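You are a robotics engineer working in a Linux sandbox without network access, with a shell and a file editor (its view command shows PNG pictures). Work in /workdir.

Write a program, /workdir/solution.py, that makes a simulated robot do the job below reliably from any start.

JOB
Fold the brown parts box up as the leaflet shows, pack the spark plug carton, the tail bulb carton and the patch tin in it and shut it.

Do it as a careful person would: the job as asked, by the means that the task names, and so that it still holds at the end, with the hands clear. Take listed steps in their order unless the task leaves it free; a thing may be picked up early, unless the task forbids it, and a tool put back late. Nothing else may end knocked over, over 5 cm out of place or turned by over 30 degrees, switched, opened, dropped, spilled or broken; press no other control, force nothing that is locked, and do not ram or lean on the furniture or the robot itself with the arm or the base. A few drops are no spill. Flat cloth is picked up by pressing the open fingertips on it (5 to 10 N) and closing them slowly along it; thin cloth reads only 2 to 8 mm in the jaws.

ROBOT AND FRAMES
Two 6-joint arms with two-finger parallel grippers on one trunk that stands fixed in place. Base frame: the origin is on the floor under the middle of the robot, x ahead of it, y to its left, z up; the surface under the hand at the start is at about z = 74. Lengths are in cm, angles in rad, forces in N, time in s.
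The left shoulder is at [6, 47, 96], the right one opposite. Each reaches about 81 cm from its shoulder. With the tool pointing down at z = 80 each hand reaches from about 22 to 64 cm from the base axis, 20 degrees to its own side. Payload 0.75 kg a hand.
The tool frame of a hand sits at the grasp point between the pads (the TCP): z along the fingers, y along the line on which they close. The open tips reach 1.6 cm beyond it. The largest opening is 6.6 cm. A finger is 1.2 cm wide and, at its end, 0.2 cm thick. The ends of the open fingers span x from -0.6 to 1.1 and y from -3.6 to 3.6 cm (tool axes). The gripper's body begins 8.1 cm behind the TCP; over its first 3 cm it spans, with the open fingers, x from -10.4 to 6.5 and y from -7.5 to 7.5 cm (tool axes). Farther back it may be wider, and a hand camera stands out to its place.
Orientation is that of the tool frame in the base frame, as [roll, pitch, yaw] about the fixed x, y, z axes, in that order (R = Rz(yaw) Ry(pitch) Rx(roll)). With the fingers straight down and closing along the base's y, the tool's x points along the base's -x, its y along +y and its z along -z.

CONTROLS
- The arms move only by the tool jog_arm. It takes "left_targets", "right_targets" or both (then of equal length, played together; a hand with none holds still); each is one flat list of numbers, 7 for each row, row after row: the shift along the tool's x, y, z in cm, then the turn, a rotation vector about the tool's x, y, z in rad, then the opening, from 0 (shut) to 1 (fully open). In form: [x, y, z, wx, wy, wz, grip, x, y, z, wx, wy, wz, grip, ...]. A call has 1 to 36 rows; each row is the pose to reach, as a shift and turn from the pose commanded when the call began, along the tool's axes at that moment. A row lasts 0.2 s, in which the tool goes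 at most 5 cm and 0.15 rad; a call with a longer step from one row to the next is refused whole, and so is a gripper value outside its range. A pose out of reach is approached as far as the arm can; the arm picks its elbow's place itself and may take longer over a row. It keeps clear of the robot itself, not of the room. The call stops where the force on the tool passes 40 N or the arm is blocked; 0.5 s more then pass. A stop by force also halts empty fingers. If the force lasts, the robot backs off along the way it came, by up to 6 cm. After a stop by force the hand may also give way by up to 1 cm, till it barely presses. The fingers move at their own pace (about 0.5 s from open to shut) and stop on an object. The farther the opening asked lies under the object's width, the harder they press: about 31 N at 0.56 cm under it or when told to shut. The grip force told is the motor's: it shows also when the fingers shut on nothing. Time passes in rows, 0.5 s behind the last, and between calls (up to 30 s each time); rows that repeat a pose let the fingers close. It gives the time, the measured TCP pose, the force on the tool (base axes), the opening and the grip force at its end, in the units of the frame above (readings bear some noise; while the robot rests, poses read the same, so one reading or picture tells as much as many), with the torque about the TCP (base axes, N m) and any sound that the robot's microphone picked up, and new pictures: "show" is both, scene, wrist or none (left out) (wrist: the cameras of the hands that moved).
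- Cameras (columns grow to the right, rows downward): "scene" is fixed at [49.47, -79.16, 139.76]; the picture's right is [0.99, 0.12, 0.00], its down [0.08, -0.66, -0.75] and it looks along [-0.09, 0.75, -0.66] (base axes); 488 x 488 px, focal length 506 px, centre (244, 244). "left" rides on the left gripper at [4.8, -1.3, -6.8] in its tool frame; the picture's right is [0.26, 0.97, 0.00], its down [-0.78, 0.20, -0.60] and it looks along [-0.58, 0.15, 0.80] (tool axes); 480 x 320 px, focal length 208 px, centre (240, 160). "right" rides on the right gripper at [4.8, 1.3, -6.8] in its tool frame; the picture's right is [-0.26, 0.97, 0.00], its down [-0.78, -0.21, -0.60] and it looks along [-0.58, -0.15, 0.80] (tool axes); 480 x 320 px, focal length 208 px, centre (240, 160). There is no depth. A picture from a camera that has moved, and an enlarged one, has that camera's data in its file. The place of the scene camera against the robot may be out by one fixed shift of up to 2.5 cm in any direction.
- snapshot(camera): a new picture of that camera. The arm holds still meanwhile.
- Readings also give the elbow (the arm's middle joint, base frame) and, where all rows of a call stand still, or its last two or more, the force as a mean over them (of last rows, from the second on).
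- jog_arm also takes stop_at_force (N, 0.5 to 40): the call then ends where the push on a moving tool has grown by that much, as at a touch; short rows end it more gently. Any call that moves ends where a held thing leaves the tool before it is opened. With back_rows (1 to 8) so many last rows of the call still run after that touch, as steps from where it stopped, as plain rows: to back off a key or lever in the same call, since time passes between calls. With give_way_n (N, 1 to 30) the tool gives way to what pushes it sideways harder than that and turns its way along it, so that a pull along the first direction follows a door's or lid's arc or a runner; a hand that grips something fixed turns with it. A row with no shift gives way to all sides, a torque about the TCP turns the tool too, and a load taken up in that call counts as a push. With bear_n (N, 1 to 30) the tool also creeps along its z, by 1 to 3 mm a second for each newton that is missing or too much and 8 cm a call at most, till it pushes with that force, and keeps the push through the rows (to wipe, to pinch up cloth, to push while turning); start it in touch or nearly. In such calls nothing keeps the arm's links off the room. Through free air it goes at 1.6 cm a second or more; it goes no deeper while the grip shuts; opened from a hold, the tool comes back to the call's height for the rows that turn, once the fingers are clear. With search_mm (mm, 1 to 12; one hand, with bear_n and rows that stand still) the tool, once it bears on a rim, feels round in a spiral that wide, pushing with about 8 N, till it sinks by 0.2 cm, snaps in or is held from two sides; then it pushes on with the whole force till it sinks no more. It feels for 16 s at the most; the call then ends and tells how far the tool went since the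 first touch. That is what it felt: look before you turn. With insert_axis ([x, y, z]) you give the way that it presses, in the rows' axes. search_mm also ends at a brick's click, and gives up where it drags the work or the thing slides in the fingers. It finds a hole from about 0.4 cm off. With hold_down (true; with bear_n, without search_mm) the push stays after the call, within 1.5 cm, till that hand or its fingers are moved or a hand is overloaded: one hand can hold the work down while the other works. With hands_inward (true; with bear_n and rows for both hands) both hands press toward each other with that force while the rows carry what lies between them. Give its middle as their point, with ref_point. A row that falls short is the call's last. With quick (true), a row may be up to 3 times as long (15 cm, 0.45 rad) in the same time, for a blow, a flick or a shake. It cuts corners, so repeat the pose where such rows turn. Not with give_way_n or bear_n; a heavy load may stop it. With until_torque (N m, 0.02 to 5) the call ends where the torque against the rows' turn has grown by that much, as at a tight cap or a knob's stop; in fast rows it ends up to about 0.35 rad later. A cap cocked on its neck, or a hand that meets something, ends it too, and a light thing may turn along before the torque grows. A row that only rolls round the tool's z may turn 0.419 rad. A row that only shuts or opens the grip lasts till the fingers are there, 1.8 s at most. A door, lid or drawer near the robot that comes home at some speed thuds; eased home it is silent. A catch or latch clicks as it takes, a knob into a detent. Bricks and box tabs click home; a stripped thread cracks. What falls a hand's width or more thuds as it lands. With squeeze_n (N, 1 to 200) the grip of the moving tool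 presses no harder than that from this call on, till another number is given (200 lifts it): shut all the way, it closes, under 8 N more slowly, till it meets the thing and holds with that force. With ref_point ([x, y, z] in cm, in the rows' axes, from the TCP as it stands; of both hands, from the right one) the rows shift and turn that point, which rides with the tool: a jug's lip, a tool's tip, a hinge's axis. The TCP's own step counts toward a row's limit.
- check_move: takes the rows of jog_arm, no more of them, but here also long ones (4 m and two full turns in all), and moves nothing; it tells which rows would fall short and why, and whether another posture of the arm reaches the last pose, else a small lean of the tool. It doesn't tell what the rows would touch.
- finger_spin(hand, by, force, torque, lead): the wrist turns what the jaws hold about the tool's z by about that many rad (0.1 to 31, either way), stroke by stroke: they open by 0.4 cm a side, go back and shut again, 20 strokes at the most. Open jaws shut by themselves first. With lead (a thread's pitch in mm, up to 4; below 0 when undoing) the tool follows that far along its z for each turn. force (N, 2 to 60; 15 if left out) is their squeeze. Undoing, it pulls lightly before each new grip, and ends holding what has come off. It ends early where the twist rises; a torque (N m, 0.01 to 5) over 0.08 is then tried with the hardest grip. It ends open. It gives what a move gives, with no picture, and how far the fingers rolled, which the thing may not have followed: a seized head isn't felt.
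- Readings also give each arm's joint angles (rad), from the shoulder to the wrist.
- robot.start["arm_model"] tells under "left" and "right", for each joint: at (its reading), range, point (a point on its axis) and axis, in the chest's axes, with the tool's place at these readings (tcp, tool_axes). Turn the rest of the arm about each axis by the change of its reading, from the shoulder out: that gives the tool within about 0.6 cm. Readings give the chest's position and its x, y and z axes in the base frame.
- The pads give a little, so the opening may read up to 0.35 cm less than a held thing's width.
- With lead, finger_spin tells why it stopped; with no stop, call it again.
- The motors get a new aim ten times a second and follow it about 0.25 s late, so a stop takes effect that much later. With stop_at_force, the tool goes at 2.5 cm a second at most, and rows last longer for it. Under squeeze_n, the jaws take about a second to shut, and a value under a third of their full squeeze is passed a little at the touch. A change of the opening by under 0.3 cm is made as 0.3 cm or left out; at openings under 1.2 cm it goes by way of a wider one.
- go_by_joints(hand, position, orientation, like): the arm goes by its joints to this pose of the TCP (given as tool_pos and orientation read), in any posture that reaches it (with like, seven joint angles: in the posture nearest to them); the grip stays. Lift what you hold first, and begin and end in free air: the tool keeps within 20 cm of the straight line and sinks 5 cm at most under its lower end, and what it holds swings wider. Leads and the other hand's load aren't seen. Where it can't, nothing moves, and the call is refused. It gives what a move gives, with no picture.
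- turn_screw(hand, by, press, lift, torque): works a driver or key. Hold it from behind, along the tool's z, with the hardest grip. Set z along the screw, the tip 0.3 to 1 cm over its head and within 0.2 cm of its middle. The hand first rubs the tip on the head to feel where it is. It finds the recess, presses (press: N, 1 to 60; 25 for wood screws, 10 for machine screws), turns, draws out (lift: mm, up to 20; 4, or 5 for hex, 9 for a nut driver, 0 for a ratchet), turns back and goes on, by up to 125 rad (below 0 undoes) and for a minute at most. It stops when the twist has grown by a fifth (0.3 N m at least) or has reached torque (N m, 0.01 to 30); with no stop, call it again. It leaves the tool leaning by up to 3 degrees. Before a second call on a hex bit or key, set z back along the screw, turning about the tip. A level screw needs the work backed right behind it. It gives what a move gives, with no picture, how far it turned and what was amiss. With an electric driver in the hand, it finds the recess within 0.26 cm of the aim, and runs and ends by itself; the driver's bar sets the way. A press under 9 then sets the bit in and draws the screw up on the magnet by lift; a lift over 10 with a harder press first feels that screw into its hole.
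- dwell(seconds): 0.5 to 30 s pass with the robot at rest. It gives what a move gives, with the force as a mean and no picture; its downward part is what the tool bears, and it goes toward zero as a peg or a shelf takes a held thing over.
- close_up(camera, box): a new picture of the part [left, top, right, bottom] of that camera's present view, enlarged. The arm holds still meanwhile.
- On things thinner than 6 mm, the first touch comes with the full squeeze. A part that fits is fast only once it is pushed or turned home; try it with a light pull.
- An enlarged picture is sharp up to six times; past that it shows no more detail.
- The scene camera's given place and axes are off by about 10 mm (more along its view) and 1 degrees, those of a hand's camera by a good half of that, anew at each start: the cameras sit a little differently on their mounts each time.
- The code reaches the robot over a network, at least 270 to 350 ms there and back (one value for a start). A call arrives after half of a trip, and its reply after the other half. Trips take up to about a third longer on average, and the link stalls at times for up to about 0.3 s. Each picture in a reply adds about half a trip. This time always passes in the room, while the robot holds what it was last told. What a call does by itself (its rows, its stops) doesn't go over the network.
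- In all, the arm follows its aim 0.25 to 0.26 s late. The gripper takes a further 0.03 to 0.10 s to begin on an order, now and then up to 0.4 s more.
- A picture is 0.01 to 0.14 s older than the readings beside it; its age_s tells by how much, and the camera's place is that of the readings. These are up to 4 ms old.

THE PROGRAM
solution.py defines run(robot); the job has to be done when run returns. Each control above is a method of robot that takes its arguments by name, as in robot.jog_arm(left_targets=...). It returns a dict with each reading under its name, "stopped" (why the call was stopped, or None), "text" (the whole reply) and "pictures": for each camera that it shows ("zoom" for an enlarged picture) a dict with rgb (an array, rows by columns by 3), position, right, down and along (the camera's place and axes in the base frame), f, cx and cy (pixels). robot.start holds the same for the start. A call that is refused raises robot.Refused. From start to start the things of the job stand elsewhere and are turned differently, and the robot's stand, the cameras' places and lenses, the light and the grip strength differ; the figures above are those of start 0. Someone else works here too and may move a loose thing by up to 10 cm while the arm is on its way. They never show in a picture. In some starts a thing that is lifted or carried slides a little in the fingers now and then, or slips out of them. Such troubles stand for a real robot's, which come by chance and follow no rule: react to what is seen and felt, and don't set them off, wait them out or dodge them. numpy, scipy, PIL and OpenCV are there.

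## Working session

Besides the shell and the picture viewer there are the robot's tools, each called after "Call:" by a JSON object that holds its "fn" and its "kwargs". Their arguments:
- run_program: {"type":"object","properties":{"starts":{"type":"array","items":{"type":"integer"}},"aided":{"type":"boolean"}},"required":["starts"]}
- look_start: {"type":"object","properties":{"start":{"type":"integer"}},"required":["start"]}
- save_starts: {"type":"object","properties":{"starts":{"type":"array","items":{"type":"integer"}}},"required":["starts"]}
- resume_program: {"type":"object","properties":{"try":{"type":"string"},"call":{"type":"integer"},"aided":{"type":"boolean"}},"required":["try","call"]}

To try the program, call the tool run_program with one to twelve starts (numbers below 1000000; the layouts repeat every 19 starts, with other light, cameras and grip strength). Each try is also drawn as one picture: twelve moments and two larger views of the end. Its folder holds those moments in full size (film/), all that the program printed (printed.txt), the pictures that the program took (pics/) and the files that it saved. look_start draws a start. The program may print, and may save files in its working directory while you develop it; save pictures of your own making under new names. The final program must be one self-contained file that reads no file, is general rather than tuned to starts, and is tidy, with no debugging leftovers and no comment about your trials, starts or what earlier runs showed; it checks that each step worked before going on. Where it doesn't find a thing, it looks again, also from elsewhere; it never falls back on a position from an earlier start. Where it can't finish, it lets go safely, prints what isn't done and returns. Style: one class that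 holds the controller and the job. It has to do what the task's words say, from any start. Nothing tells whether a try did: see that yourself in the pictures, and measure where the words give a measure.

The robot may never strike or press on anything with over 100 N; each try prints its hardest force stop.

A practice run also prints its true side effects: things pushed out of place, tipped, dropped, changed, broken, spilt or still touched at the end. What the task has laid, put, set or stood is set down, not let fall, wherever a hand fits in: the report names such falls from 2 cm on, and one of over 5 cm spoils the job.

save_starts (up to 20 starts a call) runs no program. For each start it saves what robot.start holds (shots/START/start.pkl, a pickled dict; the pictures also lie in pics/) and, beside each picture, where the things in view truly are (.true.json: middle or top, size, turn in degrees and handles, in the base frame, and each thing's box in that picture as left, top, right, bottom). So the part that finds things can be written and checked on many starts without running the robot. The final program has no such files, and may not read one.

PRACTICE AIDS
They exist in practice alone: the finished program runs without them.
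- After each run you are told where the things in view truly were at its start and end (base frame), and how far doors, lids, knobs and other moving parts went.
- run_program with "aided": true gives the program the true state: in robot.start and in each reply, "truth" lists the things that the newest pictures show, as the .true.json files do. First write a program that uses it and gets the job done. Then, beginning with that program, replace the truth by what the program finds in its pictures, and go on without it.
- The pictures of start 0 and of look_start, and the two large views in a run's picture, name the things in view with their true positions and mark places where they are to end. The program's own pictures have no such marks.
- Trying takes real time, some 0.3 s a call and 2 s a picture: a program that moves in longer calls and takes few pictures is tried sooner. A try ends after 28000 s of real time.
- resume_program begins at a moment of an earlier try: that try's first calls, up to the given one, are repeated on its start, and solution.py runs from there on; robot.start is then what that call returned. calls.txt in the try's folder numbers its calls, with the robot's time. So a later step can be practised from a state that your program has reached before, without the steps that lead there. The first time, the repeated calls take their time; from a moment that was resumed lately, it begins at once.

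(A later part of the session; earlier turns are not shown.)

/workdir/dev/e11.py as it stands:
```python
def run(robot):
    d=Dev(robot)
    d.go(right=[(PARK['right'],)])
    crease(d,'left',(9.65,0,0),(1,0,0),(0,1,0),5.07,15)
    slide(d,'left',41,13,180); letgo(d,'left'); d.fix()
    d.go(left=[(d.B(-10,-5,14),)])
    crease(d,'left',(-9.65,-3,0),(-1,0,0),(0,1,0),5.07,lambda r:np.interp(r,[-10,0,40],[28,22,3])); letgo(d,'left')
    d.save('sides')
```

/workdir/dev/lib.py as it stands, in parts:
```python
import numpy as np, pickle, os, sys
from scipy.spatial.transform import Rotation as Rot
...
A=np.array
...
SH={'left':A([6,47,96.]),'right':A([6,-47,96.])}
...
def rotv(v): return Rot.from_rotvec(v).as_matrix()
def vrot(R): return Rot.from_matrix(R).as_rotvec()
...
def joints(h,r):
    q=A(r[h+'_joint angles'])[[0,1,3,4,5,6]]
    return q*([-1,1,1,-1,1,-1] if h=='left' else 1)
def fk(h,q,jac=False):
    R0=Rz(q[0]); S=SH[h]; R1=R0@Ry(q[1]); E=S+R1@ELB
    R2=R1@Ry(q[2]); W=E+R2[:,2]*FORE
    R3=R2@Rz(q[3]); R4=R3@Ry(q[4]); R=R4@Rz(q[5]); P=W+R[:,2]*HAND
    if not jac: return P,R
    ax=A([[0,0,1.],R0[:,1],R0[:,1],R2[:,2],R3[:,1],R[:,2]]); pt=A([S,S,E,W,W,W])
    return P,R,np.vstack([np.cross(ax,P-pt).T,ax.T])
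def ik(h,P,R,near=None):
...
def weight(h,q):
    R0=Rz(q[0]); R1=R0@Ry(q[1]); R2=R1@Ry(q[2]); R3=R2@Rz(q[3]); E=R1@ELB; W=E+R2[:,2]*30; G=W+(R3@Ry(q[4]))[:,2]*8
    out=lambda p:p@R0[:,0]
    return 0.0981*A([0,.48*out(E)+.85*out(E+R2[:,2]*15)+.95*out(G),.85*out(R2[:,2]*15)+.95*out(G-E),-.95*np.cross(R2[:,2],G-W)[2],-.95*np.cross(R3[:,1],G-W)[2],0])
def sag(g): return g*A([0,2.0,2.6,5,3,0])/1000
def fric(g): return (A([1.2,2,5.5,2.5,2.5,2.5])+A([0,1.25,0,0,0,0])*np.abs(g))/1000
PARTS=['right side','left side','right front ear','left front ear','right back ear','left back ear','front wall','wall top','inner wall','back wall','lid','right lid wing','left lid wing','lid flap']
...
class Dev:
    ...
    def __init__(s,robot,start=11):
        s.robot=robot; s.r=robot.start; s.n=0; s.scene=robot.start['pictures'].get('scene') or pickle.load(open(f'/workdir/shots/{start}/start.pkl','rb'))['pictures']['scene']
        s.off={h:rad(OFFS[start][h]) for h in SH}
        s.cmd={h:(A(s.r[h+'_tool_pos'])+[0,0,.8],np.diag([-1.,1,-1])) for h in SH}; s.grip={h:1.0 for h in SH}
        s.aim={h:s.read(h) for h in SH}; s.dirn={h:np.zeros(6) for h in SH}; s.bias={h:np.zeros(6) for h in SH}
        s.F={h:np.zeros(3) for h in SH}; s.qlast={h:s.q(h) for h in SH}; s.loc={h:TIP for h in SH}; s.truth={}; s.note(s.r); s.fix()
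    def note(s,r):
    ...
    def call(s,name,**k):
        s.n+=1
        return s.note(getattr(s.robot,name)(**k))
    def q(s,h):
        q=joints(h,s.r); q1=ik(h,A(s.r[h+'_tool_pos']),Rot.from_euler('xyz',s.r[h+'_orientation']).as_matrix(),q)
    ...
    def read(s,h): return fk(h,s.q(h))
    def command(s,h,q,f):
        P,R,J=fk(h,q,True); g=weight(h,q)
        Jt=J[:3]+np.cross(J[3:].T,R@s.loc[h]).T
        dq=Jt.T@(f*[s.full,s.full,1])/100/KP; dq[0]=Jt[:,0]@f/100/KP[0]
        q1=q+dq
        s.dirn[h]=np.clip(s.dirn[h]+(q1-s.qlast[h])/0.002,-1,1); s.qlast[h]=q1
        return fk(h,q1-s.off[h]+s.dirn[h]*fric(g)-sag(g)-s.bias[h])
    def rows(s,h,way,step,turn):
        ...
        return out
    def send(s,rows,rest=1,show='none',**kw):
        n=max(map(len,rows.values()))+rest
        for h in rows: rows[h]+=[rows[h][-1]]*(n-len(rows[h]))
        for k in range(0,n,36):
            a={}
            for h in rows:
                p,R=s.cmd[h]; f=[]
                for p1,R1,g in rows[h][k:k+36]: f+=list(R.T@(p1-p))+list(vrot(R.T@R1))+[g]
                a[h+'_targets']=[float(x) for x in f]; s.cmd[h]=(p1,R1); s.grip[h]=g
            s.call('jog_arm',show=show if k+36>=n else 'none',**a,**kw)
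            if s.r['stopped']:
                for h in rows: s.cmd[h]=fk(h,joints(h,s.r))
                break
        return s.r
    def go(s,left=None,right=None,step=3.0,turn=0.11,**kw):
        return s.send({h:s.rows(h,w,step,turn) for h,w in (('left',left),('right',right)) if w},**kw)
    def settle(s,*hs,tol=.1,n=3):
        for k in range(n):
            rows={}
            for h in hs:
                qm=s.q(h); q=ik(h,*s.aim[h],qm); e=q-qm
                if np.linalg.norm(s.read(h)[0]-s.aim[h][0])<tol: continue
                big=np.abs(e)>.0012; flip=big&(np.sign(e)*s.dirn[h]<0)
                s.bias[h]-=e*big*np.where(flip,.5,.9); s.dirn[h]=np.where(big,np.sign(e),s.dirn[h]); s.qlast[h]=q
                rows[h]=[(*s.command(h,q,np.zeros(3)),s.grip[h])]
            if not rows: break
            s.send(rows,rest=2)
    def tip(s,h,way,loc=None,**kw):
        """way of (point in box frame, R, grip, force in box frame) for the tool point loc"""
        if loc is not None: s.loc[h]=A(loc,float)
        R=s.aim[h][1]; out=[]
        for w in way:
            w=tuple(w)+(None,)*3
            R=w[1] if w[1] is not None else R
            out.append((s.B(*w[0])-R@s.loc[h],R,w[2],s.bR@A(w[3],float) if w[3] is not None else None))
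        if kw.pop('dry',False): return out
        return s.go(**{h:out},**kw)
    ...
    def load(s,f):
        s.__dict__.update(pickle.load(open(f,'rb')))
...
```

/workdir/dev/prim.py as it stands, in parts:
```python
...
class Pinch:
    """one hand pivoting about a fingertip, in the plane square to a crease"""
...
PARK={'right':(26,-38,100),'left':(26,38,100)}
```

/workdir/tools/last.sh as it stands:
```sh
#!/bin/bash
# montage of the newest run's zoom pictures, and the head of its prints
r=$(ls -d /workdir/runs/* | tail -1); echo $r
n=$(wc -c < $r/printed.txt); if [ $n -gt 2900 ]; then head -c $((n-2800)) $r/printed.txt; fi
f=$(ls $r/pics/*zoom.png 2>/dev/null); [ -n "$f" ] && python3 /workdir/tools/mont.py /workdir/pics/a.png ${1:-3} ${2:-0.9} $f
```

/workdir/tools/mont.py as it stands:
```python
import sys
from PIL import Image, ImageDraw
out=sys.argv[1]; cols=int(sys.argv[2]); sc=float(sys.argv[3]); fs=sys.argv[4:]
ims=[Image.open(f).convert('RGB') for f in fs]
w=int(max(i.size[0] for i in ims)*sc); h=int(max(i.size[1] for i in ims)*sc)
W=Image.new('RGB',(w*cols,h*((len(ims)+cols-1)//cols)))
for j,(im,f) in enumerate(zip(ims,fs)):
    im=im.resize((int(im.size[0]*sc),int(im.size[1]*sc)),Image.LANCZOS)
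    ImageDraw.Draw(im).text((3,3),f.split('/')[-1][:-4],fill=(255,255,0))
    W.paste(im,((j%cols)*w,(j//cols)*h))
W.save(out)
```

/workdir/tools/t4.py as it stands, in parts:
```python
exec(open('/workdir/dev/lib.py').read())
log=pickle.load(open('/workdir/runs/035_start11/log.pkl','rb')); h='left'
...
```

Call:
{"fn": "resume_program", "kwargs": {"try": "runs/034_start11", "call": 11, "aided": true}}

```text
start 11: the program ran to its end; ended at 29 s after 2 calls; force stops 0; side effects: none; picture: runs/036_start11/film.png
truly, at the start (base frame, cm): brown parts box middle [44.5, 6.3, 74.1], turned 180.0 degrees; spark plug carton middle [37.9, 43.3, 75.2], turned -113.0 degrees; brown parts box inside top [44.5, 6.1, 74.3], turned 180.0 degrees; tail bulb carton middle [64.9, 19.1, 75.3], turned 61.0 degrees; patch tin middle [54.6, -40.4, 75.0], turned -101.0 degrees; brown parts box right lid wing middle [33.2, -13.9, 74.1], turned to 0.0 degrees (shut 90.0, open 0.0); brown parts box right back ear middle [32.2, -3.8, 74.1], turned to 0.0 degrees (shut 90.0, open 0.0); brown parts box lid middle [44.3, -13.6, 74.1], turned to 0.0 degrees (shut 90.0, open 0.0); brown parts box right front ear middle [32.3, 16.6, 74.1], turned to -0.0 degrees (shut 90.0, open 0.0); brown parts box back wall middle [44.4, -3.9, 74.1], turned to -0.0 degrees (shut 90.0, open 0.0); brown parts box inner wall middle [44.6, 22.3, 74.1], turned to -0.0 degrees (shut 90.0, open 0.0); brown parts box lid flap middle [44.3, -22.9, 74.1], turned to 0.0 degrees (shut 90.0, open 0.0); brown parts box wall top middle [44.6, 19.4, 74.1], turned to -0.0 degrees (shut 90.0, open 0.0); brown parts box front wall middle [44.5, 16.5, 74.1], turned to -0.0 degrees (shut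 90.0, open 0.0); brown parts box right side middle [32.3, 6.4, 74.1], turned to 0.0 degrees (shut 90.0, open 0.0); brown parts box left lid wing middle [55.5, -14.0, 74.1], turned to 0.0 degrees (shut 90.0, open 0.0)
truly, at the end (base frame, cm): brown parts box middle [44.8, 6.0, 74.2], turned -180.0 degrees; spark plug carton middle [37.9, 43.3, 75.2], turned -113.0 degrees; brown parts box inside top [44.8, 5.9, 74.3], turned -180.0 degrees; tail bulb carton middle [64.9, 19.1, 75.3], turned 61.0 degrees; patch tin middle [54.6, -40.4, 75.0], turned -101.0 degrees; brown parts box right side middle [32.8, 6.0, 75.0], turned to 19.9 degrees (shut 90.0, open 0.0); brown parts box right back ear middle [32.8, -4.2, 75.0], turned to 0.0 degrees (shut 90.0, open 0.0); brown parts box front wall middle [44.8, 16.3, 74.2], turned to 0.0 degrees (shut 90.0, open 0.0); brown parts box back wall middle [44.9, -4.2, 74.2], turned to -0.0 degrees (shut 90.0, open 0.0); brown parts box wall top middle [44.8, 19.2, 74.2], turned to -0.0 degrees (shut 90.0, open 0.0); brown parts box inner wall middle [44.7, 22.0, 74.2], turned to -0.0 degrees (shut 90.0, open 0.0); brown parts box right lid wing middle [33.8, -14.3, 74.2], turned to 0.0 degrees (shut 90.0, open 0.0); brown parts box lid middle [44.9, -13.9, 74.1], turned to 0.0 degrees (shut 90.0, open 0.0); brown parts box left side middle [57.0, 6.1, 74.2], turned to 0.0 degrees (shut 90.0, open 0.0); brown parts box left front ear middle [57.0, 16.4, 74.2], turned to 0.0 degrees (shut 90.0, open 0.0); brown parts box left back ear middle [57.1, -4.1, 74.2], turned to 0.0 degrees (shut 90.0, open 0.0)
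truly, parts that move: brown parts box right lid wing turns from 90 (shut) to 0 (open) degrees: 0 at the start, 0 to 0 on the way, 0 at the end; brown parts box right back ear turns from 90 (shut) to 0 (open) degrees: 0 at the start, 0 to 0 on the way, 0 at the end; brown parts box lid turns from 90 (shut) to 0 (open) degrees: 0 at the start, 0 to 0 on the way, 0 at the end; brown parts box right front ear turns from 90 (shut) to 0 (open) degrees: -0 at the start, -0 to -0 on the way, 0 at the end; brown parts box back wall turns from 90 (shut) to 0 (open) degrees: -0 at the start, -0 to -0 on the way, -0 at the end; brown parts box inner wall turns from 90 (shut) to 0 (open) degrees: -0 at the start, -0 to -0 on the way, -0 at the end; brown parts box lid flap turns from 90 (shut) to 0 (open) degrees: 0 at the start, 0 to 0 on the way, 0 at the end; brown parts box wall top turns from 90 (shut) to 0 (open) degrees: -0 at the start, -0 to -0 on the way, -0 at the end
clock: 27.8
left_tool_pos: [31.96, 5.62, 76.25]
left_orientation: [3.093, 0.243, 1.538]
left_force: [2.3, -2.9, -2.2]
left_ft_torque: [0.05, 0.06, 0.01]
left_width: 6.56
left_finger_force: 0.1
left_joint angles: [0.969, 0.642, 0.0, 1.693, 0.185, 0.588, -0.773]
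left_elbow: [18.91, 28.2, 116.39]
right_tool_pos: [26.31, -37.85, 99.42]
right_orientation: [-3.107, -0.002, -3.131]
right_force: [0.7, 0.1, 0.2]
right_ft_torque: [-0.02, 0.09, 0.0]
right_width: 6.6
right_finger_force: 0.0
right_joint angles: [0.45, -0.415, 0.0, 2.204, -0.031, 1.372, 0.445]
right_elbow: [0.01, -49.9, 125.78]
left joints allow a turn about the tool's z of: [2.269, -3.84]
chest position: [0.0, 0.01, 95.99]
chest axes: [[1.0, 0.0, 0.0], [0.0, 1.0, 0.0], [0.0, 0.0, 1.0]]
Rs=20 box(0.0,0.0,0.2) y-180 t0
2 now in (-0.67 -0.36 0.95) out (5.89 -0.34 0.92) w 6.56 F [ 2 -3 -2] Rs=20 box(0.0,0.0,0.2) y-180 t0
```

```bash
cd /workdir; r=$(ls -d runs/* | tail -1); ls $r/pics; python3 tools/mont.py pics/a.png 2 1.2 $r/pics/*zoom.png $(ls $r/pics/*left.png | tail -1)
```

```text
016_zoom.json
016_zoom.png
018_left.json
018_left.png
```

View /workdir/pics/a.png

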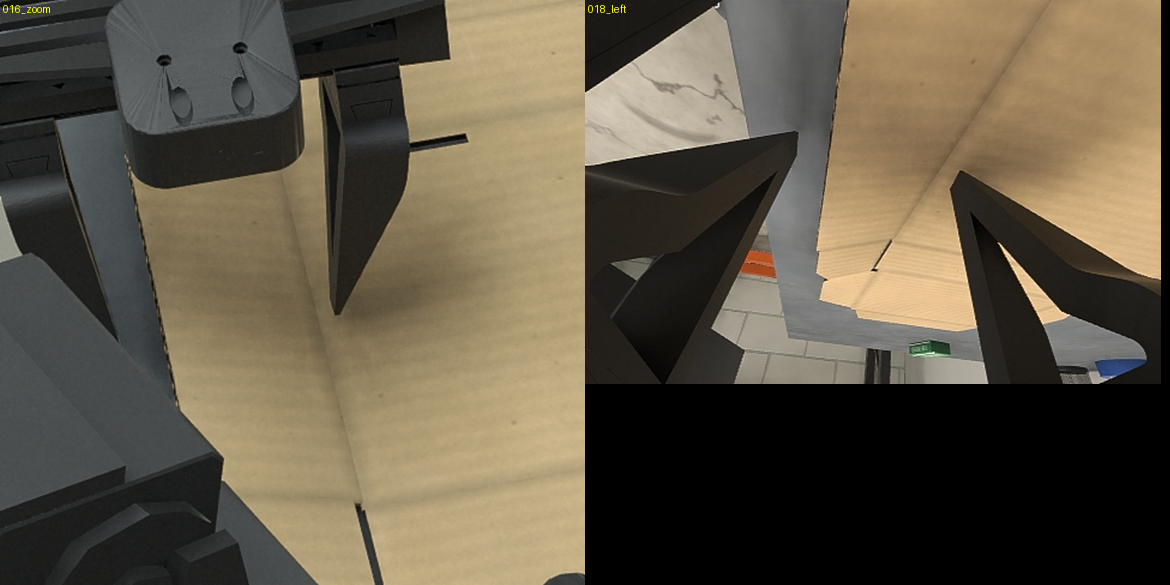

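```bash
cd /workdir; python3 - <<'EOF'
s=open('dev/lib.py').read()
s=s.replace("""        return s.note(getattr(s.robot,name)(**k))
""","""        r=s.note(getattr(s.robot,name)(**k))
        if name in('jog_arm','dwell'):
            with open('joints.txt','a') as f:
                for h in SH:
                    if name=='dwell' or h+'_targets' in k:
                        q=joints(h,r); qc=ik(h,*s.cmd[h],q); qa=ik(h,*s.aim[h],q)
                        if qc is not None and qa is not None: print(s.n,h[0],'q',q,'D',((qc-q)*1000).round(),'E',((q+s.off[h]-qa)*1000).round(),'dir',s.dirn[h].round(1),'b',(s.bias[h]*1000).round(),'e',s.read(h)[0]-s.aim[h][0],'F',A(r[h+'_force']).round(),file=f)
        return r
""")
open('dev/lib.py','w').write(s)
EOF
cat > dev/e13.py <<'EOF'
def run(robot):
    d=Dev(robot)
    d.go(right=[(PARK['right'],)])
    h='left'; k=Pinch(d,h,(5,0,0),(1,0,0),(0,1,0),15); u=0; P=16
    k.go((u,7,3,6.6),(u,1.3,3,6.6)); d.settle(h)
    for i in range(2):
        k.go((u,.3,3,6.6),(u,.3,3,6.6,P),step=.5,rest=2,tag='pressed')
        k.go((u,.3,10,6.6,P),turn=.06,tag='peel')
        k.go((u,.3,30,6.6,P),turn=.06,tag='peel')
        k.go((u,.3,30,6.6,3),tag='ease'); k.go((u,.3,3,6.6,3),turn=(.11,.04)[i],tag='back')
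        k.go((u,1.3,3,6.6,0),tag='up'); k.go((u,3,3,6.6,0),tag='up');k.go((u,1.3,3,6.6,0),tag='down')
EOF
cat dev/lib.py dev/prim.py dev/e13.py > solution.py
```

```text
(no output)
```

Call:
{"fn": "run_program", "kwargs": {"starts": [11]}}

```text
start 11: the program crashed; ended at 0 s after 0 calls; force stops 0; side effects: none; picture: runs/037_start11/film.png
truly, at the start (base frame, cm): brown parts box middle [44.5, 6.3, 74.1], turned 180.0 degrees; spark plug carton middle [37.9, 43.3, 75.2], turned -113.0 degrees; brown parts box inside top [44.5, 6.1, 74.3], turned 180.0 degrees; tail bulb carton middle [64.9, 19.1, 75.3], turned 61.0 degrees; patch tin middle [54.6, -40.4, 75.0], turned -101.0 degrees; brown parts box right lid wing middle [33.2, -13.9, 74.1], turned to 0.0 degrees (shut 90.0, open 0.0); brown parts box right back ear middle [32.2, -3.8, 74.1], turned to 0.0 degrees (shut 90.0, open 0.0); brown parts box lid middle [44.3, -13.6, 74.1], turned to 0.0 degrees (shut 90.0, open 0.0); brown parts box right front ear middle [32.3, 16.6, 74.1], turned to -0.0 degrees (shut 90.0, open 0.0); brown parts box back wall middle [44.4, -3.9, 74.1], turned to -0.0 degrees (shut 90.0, open 0.0); brown parts box inner wall middle [44.6, 22.3, 74.1], turned to -0.0 degrees (shut 90.0, open 0.0); brown parts box lid flap middle [44.3, -22.9, 74.1], turned to 0.0 degrees (shut 90.0, open 0.0); brown parts box wall top middle [44.6, 19.4, 74.1], turned to -0.0 degrees (shut 90.0, open 0.0); brown parts box front wall middle [44.5, 16.5, 74.1], turned to -0.0 degrees (shut 90.0, open 0.0); brown parts box right side middle [32.3, 6.4, 74.1], turned to 0.0 degrees (shut 90.0, open 0.0); brown parts box left lid wing middle [55.5, -14.0, 74.1],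 turned to 0.0 degrees (shut 90.0, open 0.0)
truly, at the end (base frame, cm): brown parts box middle [44.5, 6.3, 74.1], turned 180.0 degrees; spark plug carton middle [37.9, 43.3, 75.2], turned -113.0 degrees; brown parts box inside top [44.5, 6.1, 74.3], turned 180.0 degrees; tail bulb carton middle [64.9, 19.1, 75.3], turned 61.0 degrees; patch tin middle [54.6, -40.4, 75.0], turned -101.0 degrees; brown parts box right lid wing middle [33.2, -13.9, 74.1], turned to 0.0 degrees (shut 90.0, open 0.0); brown parts box right back ear middle [32.2, -3.8, 74.1], turned to 0.0 degrees (shut 90.0, open 0.0); brown parts box lid middle [44.3, -13.6, 74.1], turned to 0.0 degrees (shut 90.0, open 0.0); brown parts box right front ear middle [32.3, 16.6, 74.1], turned to -0.0 degrees (shut 90.0, open 0.0); brown parts box back wall middle [44.4, -3.9, 74.1], turned to -0.0 degrees (shut 90.0, open 0.0); brown parts box inner wall middle [44.6, 22.3, 74.1], turned to -0.0 degrees (shut 90.0, open 0.0); brown parts box lid flap middle [44.3, -22.9, 74.1], turned to 0.0 degrees (shut 90.0, open 0.0); brown parts box wall top middle [44.6, 19.4, 74.1], turned to -0.0 degrees (shut 90.0, open 0.0); brown parts box front wall middle [44.5, 16.5, 74.1], turned to -0.0 degrees (shut 90.0, open 0.0); brown parts box right side middle [32.3, 6.4, 74.1], turned to 0.0 degrees (shut 90.0, open 0.0); brown parts box left lid wing middle [55.5, -14.0, 74.1], turned to 0.0 degrees (shut 90.0, open 0.0)
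truly, parts that move: brown parts box right lid wing turns from 90 (shut) to 0 (open) degrees: 0 at the start, 0 to 0 on the way, 0 at the end; brown parts box right back ear turns from 90 (shut) to 0 (open) degrees: 0 at the start, 0 to 0 on the way, 0 at the end; brown parts box lid turns from 90 (shut) to 0 (open) degrees: 0 at the start, 0 to 0 on the way, 0 at the end; brown parts box right front ear turns from 90 (shut) to 0 (open) degrees: -0 at the start, -0 to -0 on the way, -0 at the end; brown parts box back wall turns from 90 (shut) to 0 (open) degrees: -0 at the start, -0 to -0 on the way, -0 at the end; brown parts box inner wall turns from 90 (shut) to 0 (open) degrees: -0 at the start, -0 to -0 on the way, -0 at the end; brown parts box lid flap turns from 90 (shut) to 0 (open) degrees: 0 at the start, 0 to 0 on the way, 0 at the end; brown parts box wall top turns from 90 (shut) to 0 (open) degrees: -0 at the start, -0 to -0 on the way, -0 at the end
Traceback (most recent call last):
  File "solution.py", line 253, in run
    d=Dev(robot)
  File "solution.py", line 60, in __init__
    s.F={h:np.zeros(3) for h in SH}; s.qlast={h:s.q(h) for h in SH}; s.loc={h:TIP for h in SH}; s.truth={}; s.note(s.r); s.fix()
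                                                                                                                         ~~~~~^^
  File "solution.py", line 163, in fix
    b=s.truth['box']; s.bc=A([b['centre'][0],b['centre'][1],74.0]); s.bR=Rz(rad(b['yaw']))
      ~~~~~~~^^^^^^^
KeyError: 'box'
```

Call:
{"fn": "run_program", "kwargs": {"starts": [11], "aided": true}}

```text
start 11: the program ran to its end; ended at 45 s after 21 calls; force stops 0; side effects: none; picture: runs/038_start11/film.png
truly, at the start (base frame, cm): brown parts box middle [44.5, 6.3, 74.1], turned 180.0 degrees; spark plug carton middle [37.9, 43.3, 75.2], turned -113.0 degrees; brown parts box inside top [44.5, 6.1, 74.3], turned 180.0 degrees; tail bulb carton middle [64.9, 19.1, 75.3], turned 61.0 degrees; patch tin middle [54.6, -40.4, 75.0], turned -101.0 degrees; brown parts box right lid wing middle [33.2, -13.9, 74.1], turned to 0.0 degrees (shut 90.0, open 0.0); brown parts box right back ear middle [32.2, -3.8, 74.1], turned to 0.0 degrees (shut 90.0, open 0.0); brown parts box lid middle [44.3, -13.6, 74.1], turned to 0.0 degrees (shut 90.0, open 0.0); brown parts box right front ear middle [32.3, 16.6, 74.1], turned to -0.0 degrees (shut 90.0, open 0.0); brown parts box back wall middle [44.4, -3.9, 74.1], turned to -0.0 degrees (shut 90.0, open 0.0); brown parts box inner wall middle [44.6, 22.3, 74.1], turned to -0.0 degrees (shut 90.0, open 0.0); brown parts box lid flap middle [44.3, -22.9, 74.1], turned to 0.0 degrees (shut 90.0, open 0.0); brown parts box wall top middle [44.6, 19.4, 74.1], turned to -0.0 degrees (shut 90.0, open 0.0); brown parts box front wall middle [44.5, 16.5, 74.1], turned to -0.0 degrees (shut 90.0, open 0.0); brown parts box right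 side middle [32.3, 6.4, 74.1], turned to 0.0 degrees (shut 90.0, open 0.0); brown parts box left lid wing middle [55.5, -14.0, 74.1], turned to 0.0 degrees (shut 90.0, open 0.0)
truly, at the end (base frame, cm): brown parts box middle [44.5, 6.4, 74.2], turned 179.0 degrees; spark plug carton middle [37.9, 43.3, 75.2], turned -113.0 degrees; brown parts box inside top [44.5, 6.2, 74.3], turned 179.0 degrees; tail bulb carton middle [64.9, 19.1, 75.3], turned 61.0 degrees; patch tin middle [54.6, -40.4, 75.0], turned -101.0 degrees; brown parts box right side middle [32.2, 6.5, 74.2], turned to 0.0 degrees (shut 90.0, open 0.0); brown parts box right back ear middle [32.2, -3.7, 74.2], turned to 0.0 degrees (shut 90.0, open 0.0); brown parts box right front ear middle [32.3, 16.7, 74.2], turned to 0.0 degrees (shut 90.0, open 0.0); brown parts box back wall middle [44.4, -3.9, 74.2], turned to -0.0 degrees (shut 90.0, open 0.0); brown parts box front wall middle [44.5, 16.6, 74.2], turned to 0.0 degrees (shut 90.0, open 0.0); brown parts box wall top middle [44.6, 19.5, 74.2], turned to -0.0 degrees (shut 90.0, open 0.0); brown parts box inner wall middle [44.6, 22.3, 74.2], turned to 0.0 degrees (shut 90.0, open 0.0); brown parts box right lid wing middle [33.1, -13.8, 74.2], turned to 0.0 degrees (shut 90.0, open 0.0); brown parts box left side middle [56.7, 6.2, 74.2], turned to 0.0 degrees (shut 90.0, open 0.0); brown parts box lid middle [44.3, -13.6, 74.1], turned to 0.0 degrees (shut 90.0, open 0.0); brown parts box left back ear middle [56.6, -3.9, 74.2], turned to 0.0 degrees (shut 90.0, open 0.0)
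truly, parts that move: brown parts box right lid wing turns from 90 (shut) to 0 (open) degrees: 0 at the start, 0 to 0 on the way, 0 at the end; brown parts box right back ear turns from 90 (shut) to 0 (open) degrees: 0 at the start, 0 to 0 on the way, 0 at the end; brown parts box lid turns from 90 (shut) to 0 (open) degrees: 0 at the start, 0 to 0 on the way, 0 at the end; brown parts box right front ear turns from 90 (shut) to 0 (open) degrees: -0 at the start, -0 to -0 on the way, 0 at the end; brown parts box back wall turns from 90 (shut) to 0 (open) degrees: -0 at the start, -0 to -0 on the way, -0 at the end; brown parts box inner wall turns from 90 (shut) to 0 (open) degrees: -0 at the start, -0 to -0 on the way, 0 at the end; brown parts box lid flap turns from 90 (shut) to 0 (open) degrees: 0 at the start, 0 to 0 on the way, 0 at the end; brown parts box wall top turns from 90 (shut) to 0 (open) degrees: -0 at the start, -0 to -0 on the way, -0 at the end
6 pressed in (0.16 -0.13 0.37) out (6.75 -0.21 0.74) w 6.6 F [ 4 -2 18]  box(0.1,0.0,0.1) y180 t0
7 peel in (0.18 -0.15 0.37) out (6.63 -0.23 1.52) w 6.56 F [-1  2 19]  box(0.1,0.0,0.1) y180 t0
8 peel in (0.16 -0.06 0.50) out (5.74 0.01 3.70) w 6.43 F [-5  5 22]  box(0.1,0.0,0.1) y180 t0
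9 ease in (0.06 -0.01 0.55) out (5.79 -0.03 3.83) w 6.6 F [-2  1 -2]  box(0.0,0.0,0.2) y180 t0
10 back in (0.11 -0.15 0.38) out (6.70 -0.18 0.76) w 6.6 F [ 3 -3  1]  box(0.0,0.0,0.1) y180 t0
11 up in (-0.04 -0.04 1.50) out (6.55 -0.07 1.82) w 6.6 F [ 1 -1 -2]  box(0.0,0.0,0.2) y180 t0
12 up in (0.14 -0.15 2.80) out (6.73 -0.20 3.16) w 6.6 F [ 0  0 -2]  box(0.0,0.0,0.2) y180 t0
13 down in (0.04 -0.10 1.45) out (6.63 -0.12 1.78) w 6.6 F [0 0 1]  box(0.0,0.0,0.2) y180 t0
14 pressed in (0.18 -0.18 0.35) out (6.77 -0.26 0.73) w 6.6 F [ 3 -2 16]  box(0.1,-0.1,0.1) y180 t0
15 peel in (0.11 -0.20 0.37) out (6.56 -0.25 1.53) w 6.56 F [-1  3 18]  box(0.1,-0.1,0.1) y180 t0
16 peel in (0.09 -0.14 0.43) out (5.63 -0.05 3.62) w 6.39 F [-5  6 21]  box(0.1,-0.1,0.1) y180 t0
17 ease in (-0.04 -0.02 0.61) out (5.69 -0.04 3.88) w 6.6 F [ 0  0 -1]  box(0.0,0.0,0.2) y179 t0
18 back in (0.08 -0.18 0.29) out (6.67 -0.22 0.68) w 6.6 F [ 3 -3  1]  box(0.0,0.0,0.1) y179 t0
19 up in (0.17 -0.09 1.13) out (6.76 -0.13 1.53) w 6.6 F [ 0  0 -2]  box(0.0,-0.1,0.2) y179 t0
20 up in (0.03 -0.06 2.93) out (6.62 -0.08 3.27) w 6.6 F [ 1 -1 -2]  box(0.0,-0.1,0.2) y179 t0
21 down in (0.00 0.11 1.59) out (6.60 0.08 1.92) w 6.6 F [0 0 2]  box(0.0,-0.1,0.2) y179 t0
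```

```bash
cd /workdir; r=$(ls -d runs/* | tail -1); cat $r/joints.txt | sed 's/\. / /g; s/  */ /g'
```

```text
1 r q [ 0.45 -0.41 2.2 -0.03 1.37 0.44] D [ -2 -12 -6 -5 16 2.] E [ 1 2 2 3 -14 -5.] dir [-1 -1 1 -1 1 -1.] b [0 0 0 0 0 0.] e [ 0.19 0.18 -0.11] F [ 2 1 -0.]
2 l q [-0.89 0.71 1.52 -0.23 0.74 0.86] D [-2 -9 9 0 -5 -4.] E [ 0 5 -12 -3 3 7.] dir [-1 1 1 -1 -1 1.] b [0 0 0 0 0 0.] e [ 0.18 -0.26 0.08] F [ 1 -0 0.]
3 l q [-0.89 0.71 1.53 -0.22 0.73 0.85] D [ -2 -37 7 3 1 -4.] E [ 0 5 0 1 -6 -2.] dir [-1 -1 1 1 -1 -1.] b [ 0 2 -10 -2 2 3.] e [ 0.06 0.02 -0.23] F [ 2 -2 -2.]
4 l q [-0.89 0.71 1.53 -0.22 0.73 0.85] D [ -2 -41 7 2 6 3.] E [ 0 5 0 2 -2 -2.] dir [-1 -1 1 1 1 1.] b [ 0 6 -10 -2 -1 2.] e [ 0 0.08 -0.24] F [ 2 -2 -2.]
5 l q [-0.89 0.71 1.54 -0.23 0.73 0.86] D [ 0 -41 5 1 8 -4.] E [-2 1 2 -3 -2 7.] dir [-1 -1 1 -1 1 1.] b [ 0 11 -10 -1 -3 0.] e [-0.12 -0.04 -0.08] F [ 2 -3 -1.]
6 l q [-0.89 0.73 1.54 -0.23 0.72 0.88] D [ -3 21 22 6 18 -30.] E [ 1 -4 5 -3 7 14.] dir [-1 1 1 0.2 1 -1 ] b [ 0 11 -10 -1 -3 0.] e [-0.15 0.17 0.08] F [ 4 -2 18.]
7 l q [-0.85 0.77 1.45 -0.31 0.88 0.92] D [ 1 22 8 3 12 -22.] E [ 1 -5 8 -0 3 13.] dir [ 1 1 -1 -1 1 1.] b [ 0 11 -10 -1 -3 0.] e [-0.16 0.19 0.07] F [-1 2 19.]
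8 l q [-0.75 0.96 1.1 -0.47 1.32 0.9 ] D [ 4 25 2 9 -6 4.] E [ -2 -9 11 4 -6 -12.] dir [ 1 1 -1 -1 1 -1.] b [ 0 11 -10 -1 -3 0.] e [-0.1 0.02 0.15] F [-5 5 22.]
9 l q [-0.75 0.96 1.09 -0.47 1.33 0.91] D [ 4 -32 -2 -6 -1 4.] E [-2 -6 2 6 4 -3.] dir [ 1 -1 -1 -1 1 1.] b [ 0 11 -10 -1 -3 0.] e [-0.07 0.01 0.24] F [-2 1 -2.]
10 l q [-0.89 0.73 1.54 -0.24 0.72 0.87] D [ -5 -31 6 11 -1 -17.] E [ 3 -4 5 -8 6 12.] dir [-1 -1 1 1 -1 -1.] b [ 0 11 -10 -1 -3 0.] e [-0.1 0.16 0.1 ] F [ 3 -3 1.]
11 l q [-0.89 0.7 1.54 -0.23 0.73 0.86] D [ -3 -34 -8 4 8 -9.] E [ 1 -6 5 -1 -2 7.] dir [-1 -1 -0.9 1 1 -1 ] b [ 0 11 -10 -1 -3 0.] e [0.03 0.06 0.19] F [ 1 -1 -2.]
12 l q [-0.89 0.68 1.54 -0.22 0.77 0.85] D [ -3 -40 -12 8 8 -16.] E [ 1 -0 8 -5 -3 13.] dir [-1 -1 -1 1 1 -1.] b [ 0 11 -10 -1 -3 0.] e [-0.14 0.17 -0.19] F [ 0 -0 -2.]
13 l q [-0.89 0.7 1.54 -0.23 0.73 0.86] D [-3 -8 -6 1 5 -5.] E [ 1 -7 9 -3 -4 8.] dir [-1 1 0.3 -1 -1 1 ] b [ 0 11 -10 -1 -3 0.] e [-0.04 0.12 0.15] F [0 0 1.]
14 l q [-0.89 0.73 1.54 -0.23 0.73 0.87] D [ -3 21 22 4 16 -28.] E [ 1 -4 5 -1 9 12.] dir [-1 1 1 0.2 1 -1 ] b [ 0 11 -10 -1 -3 0.] e [-0.17 0.21 0.07] F [ 3 -2 16.]
15 l q [-0.85 0.77 1.44 -0.31 0.88 0.92] D [ -1 21 10 4 10 -19.] E [ 3 -4 6 -1 5 10.] dir [ 1 1 -1 -1 1 1.] b [ 0 11 -10 -1 -3 0.] e [-0.08 0.22 0.08] F [-1 3 18.]
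16 l q [-0.75 0.96 1.11 -0.47 1.31 0.91] D [-0 25 -2 14 -2 2.] E [ 2 -9 15 -1 -10 -10.] dir [ 1 1 -1 -1 1 -1.] b [ 0 11 -10 -1 -3 0.] e [0 0.1 0.08] F [-5 6 21.]
17 l q [-0.75 0.96 1.1 -0.47 1.32 0.92] D [ 2 -30 -4 -4 2 1.] E [-0 -8 4 4 1 0.] dir [ 1 -1 -1 -1 1 1.] b [ 0 11 -10 -1 -3 0.] e [0.02 0.03 0.3 ] F [ 0 0 -1.]
18 l q [-0.89 0.73 1.54 -0.24 0.72 0.87] D [ -5 -33 7 8 -1 -16.] E [ 3 -2 4 -5 6 11.] dir [-1 -1 1 1 -1 -1.] b [ 0 11 -10 -1 -3 0.] e [-0.07 0.2 0.01] F [ 3 -3 1.]
19 l q [-0.89 0.71 1.53 -0.23 0.74 0.86] D [ -2 -43 -3 6 -1 -9.] E [ 0 3 0 -3 7 7.] dir [-1 -1 -0.9 1 1 -1 ] b [ 0 11 -10 -1 -3 0.] e [-0.16 0.1 -0.15] F [-0 0 -2.]
20 l q [-0.89 0.68 1.53 -0.21 0.77 0.84] D [ -2 -40 -7 3 7 -7.] E [ 0 -0 3 -0 -2 4.] dir [-1 -1 -1 1 1 -1.] b [ 0 11 -10 -1 -3 0.] e [-0.03 0.07 -0.07] F [ 1 -1 -2.]
21 l q [-0.89 0.7 1.54 -0.23 0.74 0.86] D [-2 -9 1 4 1 -7.] E [ 0 -6 2 -6 -0 10.] dir [-1 1 0.3 -1 -1 1 ] b [ 0 11 -10 -1 -3 0.] e [-0.01 -0.08 0.28] F [ 0 -0 2.]
```

```bash
cd /workdir; cat > tools/t5.py <<'EOF'
exec(open('/workdir/dev/lib.py').read())
log=pickle.load(open('/workdir/runs/035_start11/log.pkl','rb')); h='left'
from scipy.optimize import least_squares
Q=A([joints(h,l['r']) for l in log]); G=A([weight(h,q) for q in Q]); dq=np.r_[np.zeros((1,6)),np.diff(Q,axis=0)]
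def Dof(x): return A([ik(h,l['cmd'][0]+x[:3],l['cmd'][1]@rotv(x[3:6]),q)-q for l,q in zip(log,Q)])*1000
def fit(x,show=False):
    D=Dof(x); out=[]
    for j in range(6):
        m=np.abs(dq[:,j])>.006; s=np.sign(dq[m,j]); g=G[m,j]
        X=np.c_[g,s,s*np.abs(g)] if j in(1,2,3,4) else s[:,None]
        c=np.linalg.lstsq(X,D[m,j],rcond=None)[0]; r=D[m,j]-X@c; out+=list(r)
        if show: print(j,m.sum(),c,r.std(),r.mean(), 'big',r[np.abs(dq[m,j])>.08].std(),'g',g.min(),g.max())
    return A(out)
fit(np.zeros(6),True)
x=least_squares(fit,np.zeros(6),diff_step=1e-3,x_scale=[1,1,1,.01,.01,.01]).x; print(x*[1,1,1,1e3,1e3,1e3]); fit(x,True)
import glob
for k in range(0,19,2):
    r=pickle.load(open(f'/workdir/shots/{k}/start.pkl','rb')); print(k,r['left_tool_pos'],r['left_orientation'],r['right_tool_pos'],r['right_orientation'])
EOF
python3 tools/t5.py
```

```text
0 39 [1.39] 2.03596617449565 0.9582296806801813 big 1.9008099007516828 g 0.0 0.0
1 51 [-2.69  0.44  1.74] 5.834441957185146 -0.19154627108786487 big 7.911538727010264 g 5.172955454033661 10.627402148457811
2 54 [-1.93 -7.98  4.08] 6.989665106329928 -0.1753873731999234 big 8.192213802900778 g 3.0645278499974378 4.267074508424879
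3 30 [27.54  1.45 -0.44] 3.888903619967857 3.1386574137959573 big 3.200486738149378 g -0.2070044022882937 0.21910106635499196
4 50 [28.12  3.28  2.9 ] 6.024757548635039 1.7770624078986343 big 5.736642029223579 g -0.0036785823228082655 0.42445153140384917
5 47 [0.61] 5.831061746891629 -4.9290377726878765 big 6.297092794323335 g 0.0 0.0
[ 0.15 -0.14 -0.33  0.78 -1.11  2.62]
0 39 [1.02] 2.152607406766878 1.2797410501188764 big 2.2009374844397933 g 0.0 0.0
1 51 [-1.34 -4.4   2.29] 5.571806542200376 0.19564532173567437 big 7.6925730219169015 g 5.172955454033661 10.627402148457811
2 54 [ -3.89 -11.83   5.38] 6.088026702082326 0.00598541404768222 big 7.407029629196214 g 3.0645278499974378 4.267074508424879
3 30 [-13.18   1.3   -4.77] 2.983644412706972 1.7194414613547602 big 2.798474345967869 g -0.2070044022882937 0.21910106635499196
4 50 [ 3.99  3.54 -0.77] 5.060806851335792 0.29596799141356717 big 4.610362064772255 g -0.0036785823228082655 0.42445153140384917
5 47 [0.92] 3.996129686839006 5.766802325786617e-07 big 4.251577553059657 g 0.0 0.0
0 [36.01, 21.11, 102.32] [3.133, -0.012, 3.14] [33.36, -11.27, 97.52] [-3.128, -0.01, -3.136]
2 [38.69, 33.34, 100.62] [3.138, -0.01, 3.14] [28.77, -2.05, 100.6] [-3.127, -0.007, -3.138]
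4 [39.29, 30.02, 97.55] [3.133, -0.012, 3.138] [34.92, -4.83, 100.23] [-3.128, -0.01, -3.14]
6 [42.68, 34.01, 101.35] [3.137, -0.012, 3.14] [34.61, -6.41, 96.85] [-3.128, -0.007, -3.138]
8 [32.15, 14.76, 103.42] [3.129, -0.009, 3.14] [32.95, -12.44, 99.9] [-3.129, -0.011, -3.138]
10 [32.49, 13.73, 102.18] [3.131, -0.012, 3.138] [33.61, -10.64, 104.18] [-3.129, -0.01, -3.138]
12 [32.1, 14.82, 101.08] [3.131, -0.009, 3.138] [38.98, -14.54, 97.26] [-3.129, -0.012, -3.138]
14 [31.31, 16.32, 107.07] [3.131, -0.012, 3.138] [27.85, -7.56, 105.18] [-3.127, -0.007, -3.136]
16 [40.13, 34.64, 103.1] [3.134, -0.012, 3.14] [35.17, -2.59, 100.0] [-3.126, -0.01, -3.138]
18 [40.75, 35.57, 96.9] [3.138, -0.013, 3.138] [28.62, -3.31, 104.74] [-3.126, -0.007, -3.138]
```

```bash
cd /workdir; python3 - <<'EOF'
s=open('dev/lib.py').read()
s=s.replace("def sag(g): return g*A([0,2.0,2.6,5,3,0])/1000","def sag(g): return g*A([0,2.6,2.0,5,3,0])/1000")
s=s.replace("def fric(g): return (A([1.2,2,5.5,2.5,2.5,2.5])+A([0,1.25,0,0,0,0])*np.abs(g))/1000","def fric(g): return (A([1.3,1,3,1.5,3,1])+A([0,1.65,1,0,0,0])*np.abs(g))/1000")
s=s.replace("s.bias={h:np.zeros(6) for h in SH}","s.bias={h:np.zeros(6) for h in SH}; s.trim={h:np.zeros(6) for h in SH}")
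s=s.replace("        return fk(h,q1-s.off[h]+s.dirn[h]*fric(g)-sag(g)-s.bias[h])","        P,R=fk(h,q1-s.off[h]+s.dirn[h]*fric(g)-sag(g)); return P+s.trim[h][:3],rotv(s.trim[h][3:])@R")
s=s.replace("'b',(s.bias[h]*1000).round()","'t',s.trim[h]*[1,1,1,100,100,100]")
a=s.index("    def send(s,rows"); b=s.index("    def go(s,left")
s=s[:a]+'''    def send(s,rows,rest=1,show='none',**kw):
        n=max(map(len,rows.values()))+rest
        todo=[{h:rows[h][min(i,len(rows[h])-1)] for h in rows} for i in range(n)]
        while todo:
            gap=max(max(np.linalg.norm(todo[0][h][0]-s.cmd[h][0])/4.5,np.linalg.norm(vrot(s.cmd[h][1].T@todo[0][h][1]))/.14) for h in rows); m=int(gap)+1
            todo[:0]=[{h:(s.cmd[h][0]+(t[0]-s.cmd[h][0])*i/m,s.cmd[h][1]@rotv(vrot(s.cmd[h][1].T@t[1])*i/m),s.grip[h]) for h,t in todo[0].items()} for i in range(1,m)]
            now,todo=todo[:36],todo[36:]; a={}
            for h in rows:
                p,R=s.cmd[h]; f=[]
                for t in now: p1,R1,g=t[h]; f+=list(R.T@(p1-p))+list(vrot(R.T@R1))+[g]
                a[h+'_targets']=[float(x) for x in f]; s.cmd[h]=(p1,R1); s.grip[h]=g
            s.call('jog_arm',show='none' if todo else show,**a,**kw)
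            why=s.r['stopped']
            if why:
                for h in rows: s.cmd[h]=fk(h,joints(h,s.r))
                if 'held thing' not in why: break
                i=int(re.search(r'row (\\d+)',why).group(1)); todo[:0]=now[i-1:]
        return s.r
'''+s[b:]
a=s.index("    def settle("); b=s.index("    def tip(")
s=s[:a]+'''    def settle(s,*hs,tol=.15,n=2):
        for k in range(n):
            rows={}
            for h in hs:
                p,R=s.read(h); pa,Ra=s.aim[h]; e=np.r_[pa-p,vrot(Ra@R.T)]
                if np.linalg.norm(e[:3])<tol and np.linalg.norm(e[3:])<.012: continue
                s.trim[h]+=e*[.75,.75,.75,.5,.5,.5]; qm=s.q(h); q=ik(h,pa,Ra,qm); s.qlast[h]=q-(q-qm)*.75
                rows[h]=[(*s.command(h,q,np.zeros(3)),s.grip[h])]
            if not rows: break
            s.send(rows,rest=1)
'''+s[b:]
s=s.replace("import numpy as np, pickle, os, sys","import numpy as np, pickle, os, sys, re")
open('dev/lib.py','w').write(s)
EOF
cat dev/lib.py dev/prim.py dev/e11.py > solution.py
```

```text
(no output)
```

Call:
{"fn": "run_program", "kwargs": {"starts": [11], "aided": true}}

```text
start 11: the program crashed; ended at 89 s after 26 calls; force stops 0; side effects: none; picture: runs/039_start11/film.png
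truly, at the start (base frame, cm): brown parts box middle [44.5, 6.3, 74.1], turned 180.0 degrees; spark plug carton middle [37.9, 43.3, 75.2], turned -113.0 degrees; brown parts box inside top [44.5, 6.1, 74.3], turned 180.0 degrees; tail bulb carton middle [64.9, 19.1, 75.3], turned 61.0 degrees; patch tin middle [54.6, -40.4, 75.0], turned -101.0 degrees; brown parts box right lid wing middle [33.2, -13.9, 74.1], turned to 0.0 degrees (shut 90.0, open 0.0); brown parts box right back ear middle [32.2, -3.8, 74.1], turned to 0.0 degrees (shut 90.0, open 0.0); brown parts box lid middle [44.3, -13.6, 74.1], turned to 0.0 degrees (shut 90.0, open 0.0); brown parts box right front ear middle [32.3, 16.6, 74.1], turned to -0.0 degrees (shut 90.0, open 0.0); brown parts box back wall middle [44.4, -3.9, 74.1], turned to -0.0 degrees (shut 90.0, open 0.0); brown parts box inner wall middle [44.6, 22.3, 74.1], turned to -0.0 degrees (shut 90.0, open 0.0); brown parts box lid flap middle [44.3, -22.9, 74.1], turned to 0.0 degrees (shut 90.0, open 0.0); brown parts box wall top middle [44.6, 19.4, 74.1], turned to -0.0 degrees (shut 90.0, open 0.0); brown parts box front wall middle [44.5, 16.5, 74.1], turned to -0.0 degrees (shut 90.0, open 0.0); brown parts box right side middle [32.3, 6.4, 74.1], turned to 0.0 degrees (shut 90.0, open 0.0); brown parts box left lid wing middle [55.5, -14.0, 74.1], turned to 0.0 degrees (shut 90.0, open 0.0)
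truly, at the end (base frame, cm): brown parts box middle [45.7, 6.1, 74.2], turned 179.0 degrees; spark plug carton middle [37.9, 43.3, 75.2], turned -113.0 degrees; brown parts box inside top [45.7, 5.9, 74.3], turned 179.0 degrees; tail bulb carton middle [64.9, 19.1, 75.3], turned 61.0 degrees; patch tin middle [54.6, -40.4, 75.0], turned -101.0 degrees; brown parts box left side middle [58.0, 5.8, 74.2], turned to 0.0 degrees (shut 90.0, open 0.0); brown parts box left front ear middle [58.1, 16.1, 74.2], turned to 0.0 degrees (shut 90.0, open 0.0); brown parts box front wall middle [45.9, 16.3, 74.2], turned to -0.0 degrees (shut 90.0, open 0.0); brown parts box wall top middle [46.0, 19.2, 74.1], turned to 0.0 degrees (shut 90.0, open 0.0); brown parts box left back ear middle [57.8, -4.3, 74.2], turned to 0.0 degrees (shut 90.0, open 0.0); brown parts box inner wall middle [46.0, 22.0, 74.2], turned to 0.0 degrees (shut 90.0, open 0.0); brown parts box back wall middle [45.6, -4.2, 74.2], turned to -0.0 degrees (shut 90.0, open 0.0); brown parts box right side middle [33.7, 6.3, 75.0], turned to 20.2 degrees (shut 90.0, open 0.0); brown parts box right front ear middle [33.9, 16.5, 75.0], turned to 0.0 degrees (shut 90.0, open 0.0); brown parts box left lid wing middle [56.5, -14.4, 74.2], turned to 0.0 degrees (shut 90.0, open 0.0); brown parts box lid middle [45.4, -13.9, 74.1], turned to 0.0 degrees (shut 90.0, open 0.0)
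truly, parts that move: brown parts box right lid wing turns from 90 (shut) to 0 (open) degrees: 0 at the start, 0 to 0 on the way, 0 at the end; brown parts box right back ear turns from 90 (shut) to 0 (open) degrees: 0 at the start, 0 to 0 on the way, 0 at the end; brown parts box lid turns from 90 (shut) to 0 (open) degrees: 0 at the start, 0 to 0 on the way, 0 at the end; brown parts box right front ear turns from 90 (shut) to 0 (open) degrees: -0 at the start, -0 to -0 on the way, 0 at the end; brown parts box back wall turns from 90 (shut) to 0 (open) degrees: -0 at the start, -0 to -0 on the way, -0 at the end; brown parts box inner wall turns from 90 (shut) to 0 (open) degrees: -0 at the start, -0 to -0 on the way, 0 at the end; brown parts box lid flap turns from 90 (shut) to 0 (open) degrees: 0 at the start, 0 to 0 on the way, 0 at the end; brown parts box wall top turns from 90 (shut) to 0 (open) degrees: -0 at the start, -0 to -0 on the way, 0 at the end
d): the held thing left the tool; the commanded pose is now the measured one
11 again in (0.12 0.05 1.78) out (4.83 0.08 0.90) w 4.79 F [ 1 -2 -2] Rs=20 box(-0.1,0.1,0.2) y180 t0
12 wedge in (1.45 0.27 1.71) out (4.12 0.28 1.20) w 2.72 F [ 1 -3 -2] Rs=20 box(-0.4,0.1,0.2) y180 t0
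13 lift in (2.74 0.26 2.34) out (2.74 0.26 2.34) w 0.0 F [ 0  0 -2] Rs=20 box(-1.2,0.2,0.2) y179 t0
14 lift in (2.33 0.36 3.63) out (2.33 0.36 3.63) w 0.0 F [-1  0 -2] Rs=20 box(-1.2,0.2,0.2) y179 t0
15 captured in (0.62 0.31 4.76) out (0.62 0.31 4.76) w 0.0 F [-1  3  0] Rs=20 box(-1.2,0.2,0.2) y179 t0
UNREACH left [38.58  5.91 78.13] [-0.65  1.25  0.61 -0.72  1.78  0.83]
WARN left [-0.66  1.18  0.73 -0.68  1.7   0.87]
16 over in (-3.09 -0.26 4.84) out (-3.09 -0.26 4.84) w 0.0 F [-5  3  1] Rs=20 box(-1.2,0.2,0.2) y179 t0
17 held in (-3.07 -0.21 4.71) out (-3.07 -0.21 4.71) w 0.0 F [0 2 0] Rs=20 box(-1.2,0.2,0.2) y179 t0
WARN left [-0.67  1.16  0.77 -0.67  1.67  0.89]
19 back in (0.18 0.29 4.83) out (0.18 0.29 4.83) w 0.0 F [ 3 -2 -1] Rs=20 box(-1.2,0.2,0.2) y179 t0
slid [45.7  6.1 74. ] Rs=20 box(0.0,0.0,0.2) y179 t0
24 off l [16.44 -7.95  8.49] err [ 0.13 -0.05 -0.11] F [-2  2 -2] Rs=20 box(0.0,0.0,0.2) y179 t0
UNREACH left [57.2   9.5  84.43] None
UNREACH left [57.91  8.79 82.65] None
UNREACH left [57.91  8.79 80.75] None
UNREACH left [57.91  8.79 78.85] None
UNREACH left [57.91  8.79 76.95] None
NOTE left hand out of reach, approached as far as the arm can: row 3 (row 3: joint 2 at its end (1 is at the shoulder); short by 1.5 cm and 0.035 rad)
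Traceback (most recent call last):
  File "solution.py", line 261, in run
    crease(d,'left',(-9.65,-3,0),(-1,0,0),(0,1,0),5.07,lambda r:np.interp(r,[-10,0,40],[28,22,3])); letgo(d,'left')
    ~~~~~~^^^^^^^^^^^^^^^^^^^^^^^^^^^^^^^^^^^^^^^^^^^^^^^^^^^^^^^^^^^^^^^^^^^^^^^^^^^^^^^^^^^^^^^^
  File "solution.py", line 227, in crease
    k.go((u,7,-3.5,6.6),(u,1.3,-3.5,6.6)); d.settle(h)
                                           ~~~~~~~~^^^
  File "solution.py", line 135, in settle
    s.trim[h]+=e*[.75,.75,.75,.5,.5,.5]; qm=s.q(h); q=ik(h,pa,Ra,qm); s.qlast[h]=q-(q-qm)*.75
                                                                                    ~^~~
TypeError: unsupported operand type(s) for -: 'NoneType' and 'float'
```

```bash
cd /workdir; tools/last.sh 2
```

```text
/workdir/runs/039_start11
4 pressed in (-0.87 -0.17 0.35) out (5.65 0.07 0.06) w 6.53 F [ 6 -8 20]  box(0.0,0.0,0.1) y180 t0
5 shut in (-0.58 -0.21 0.29) out 
```

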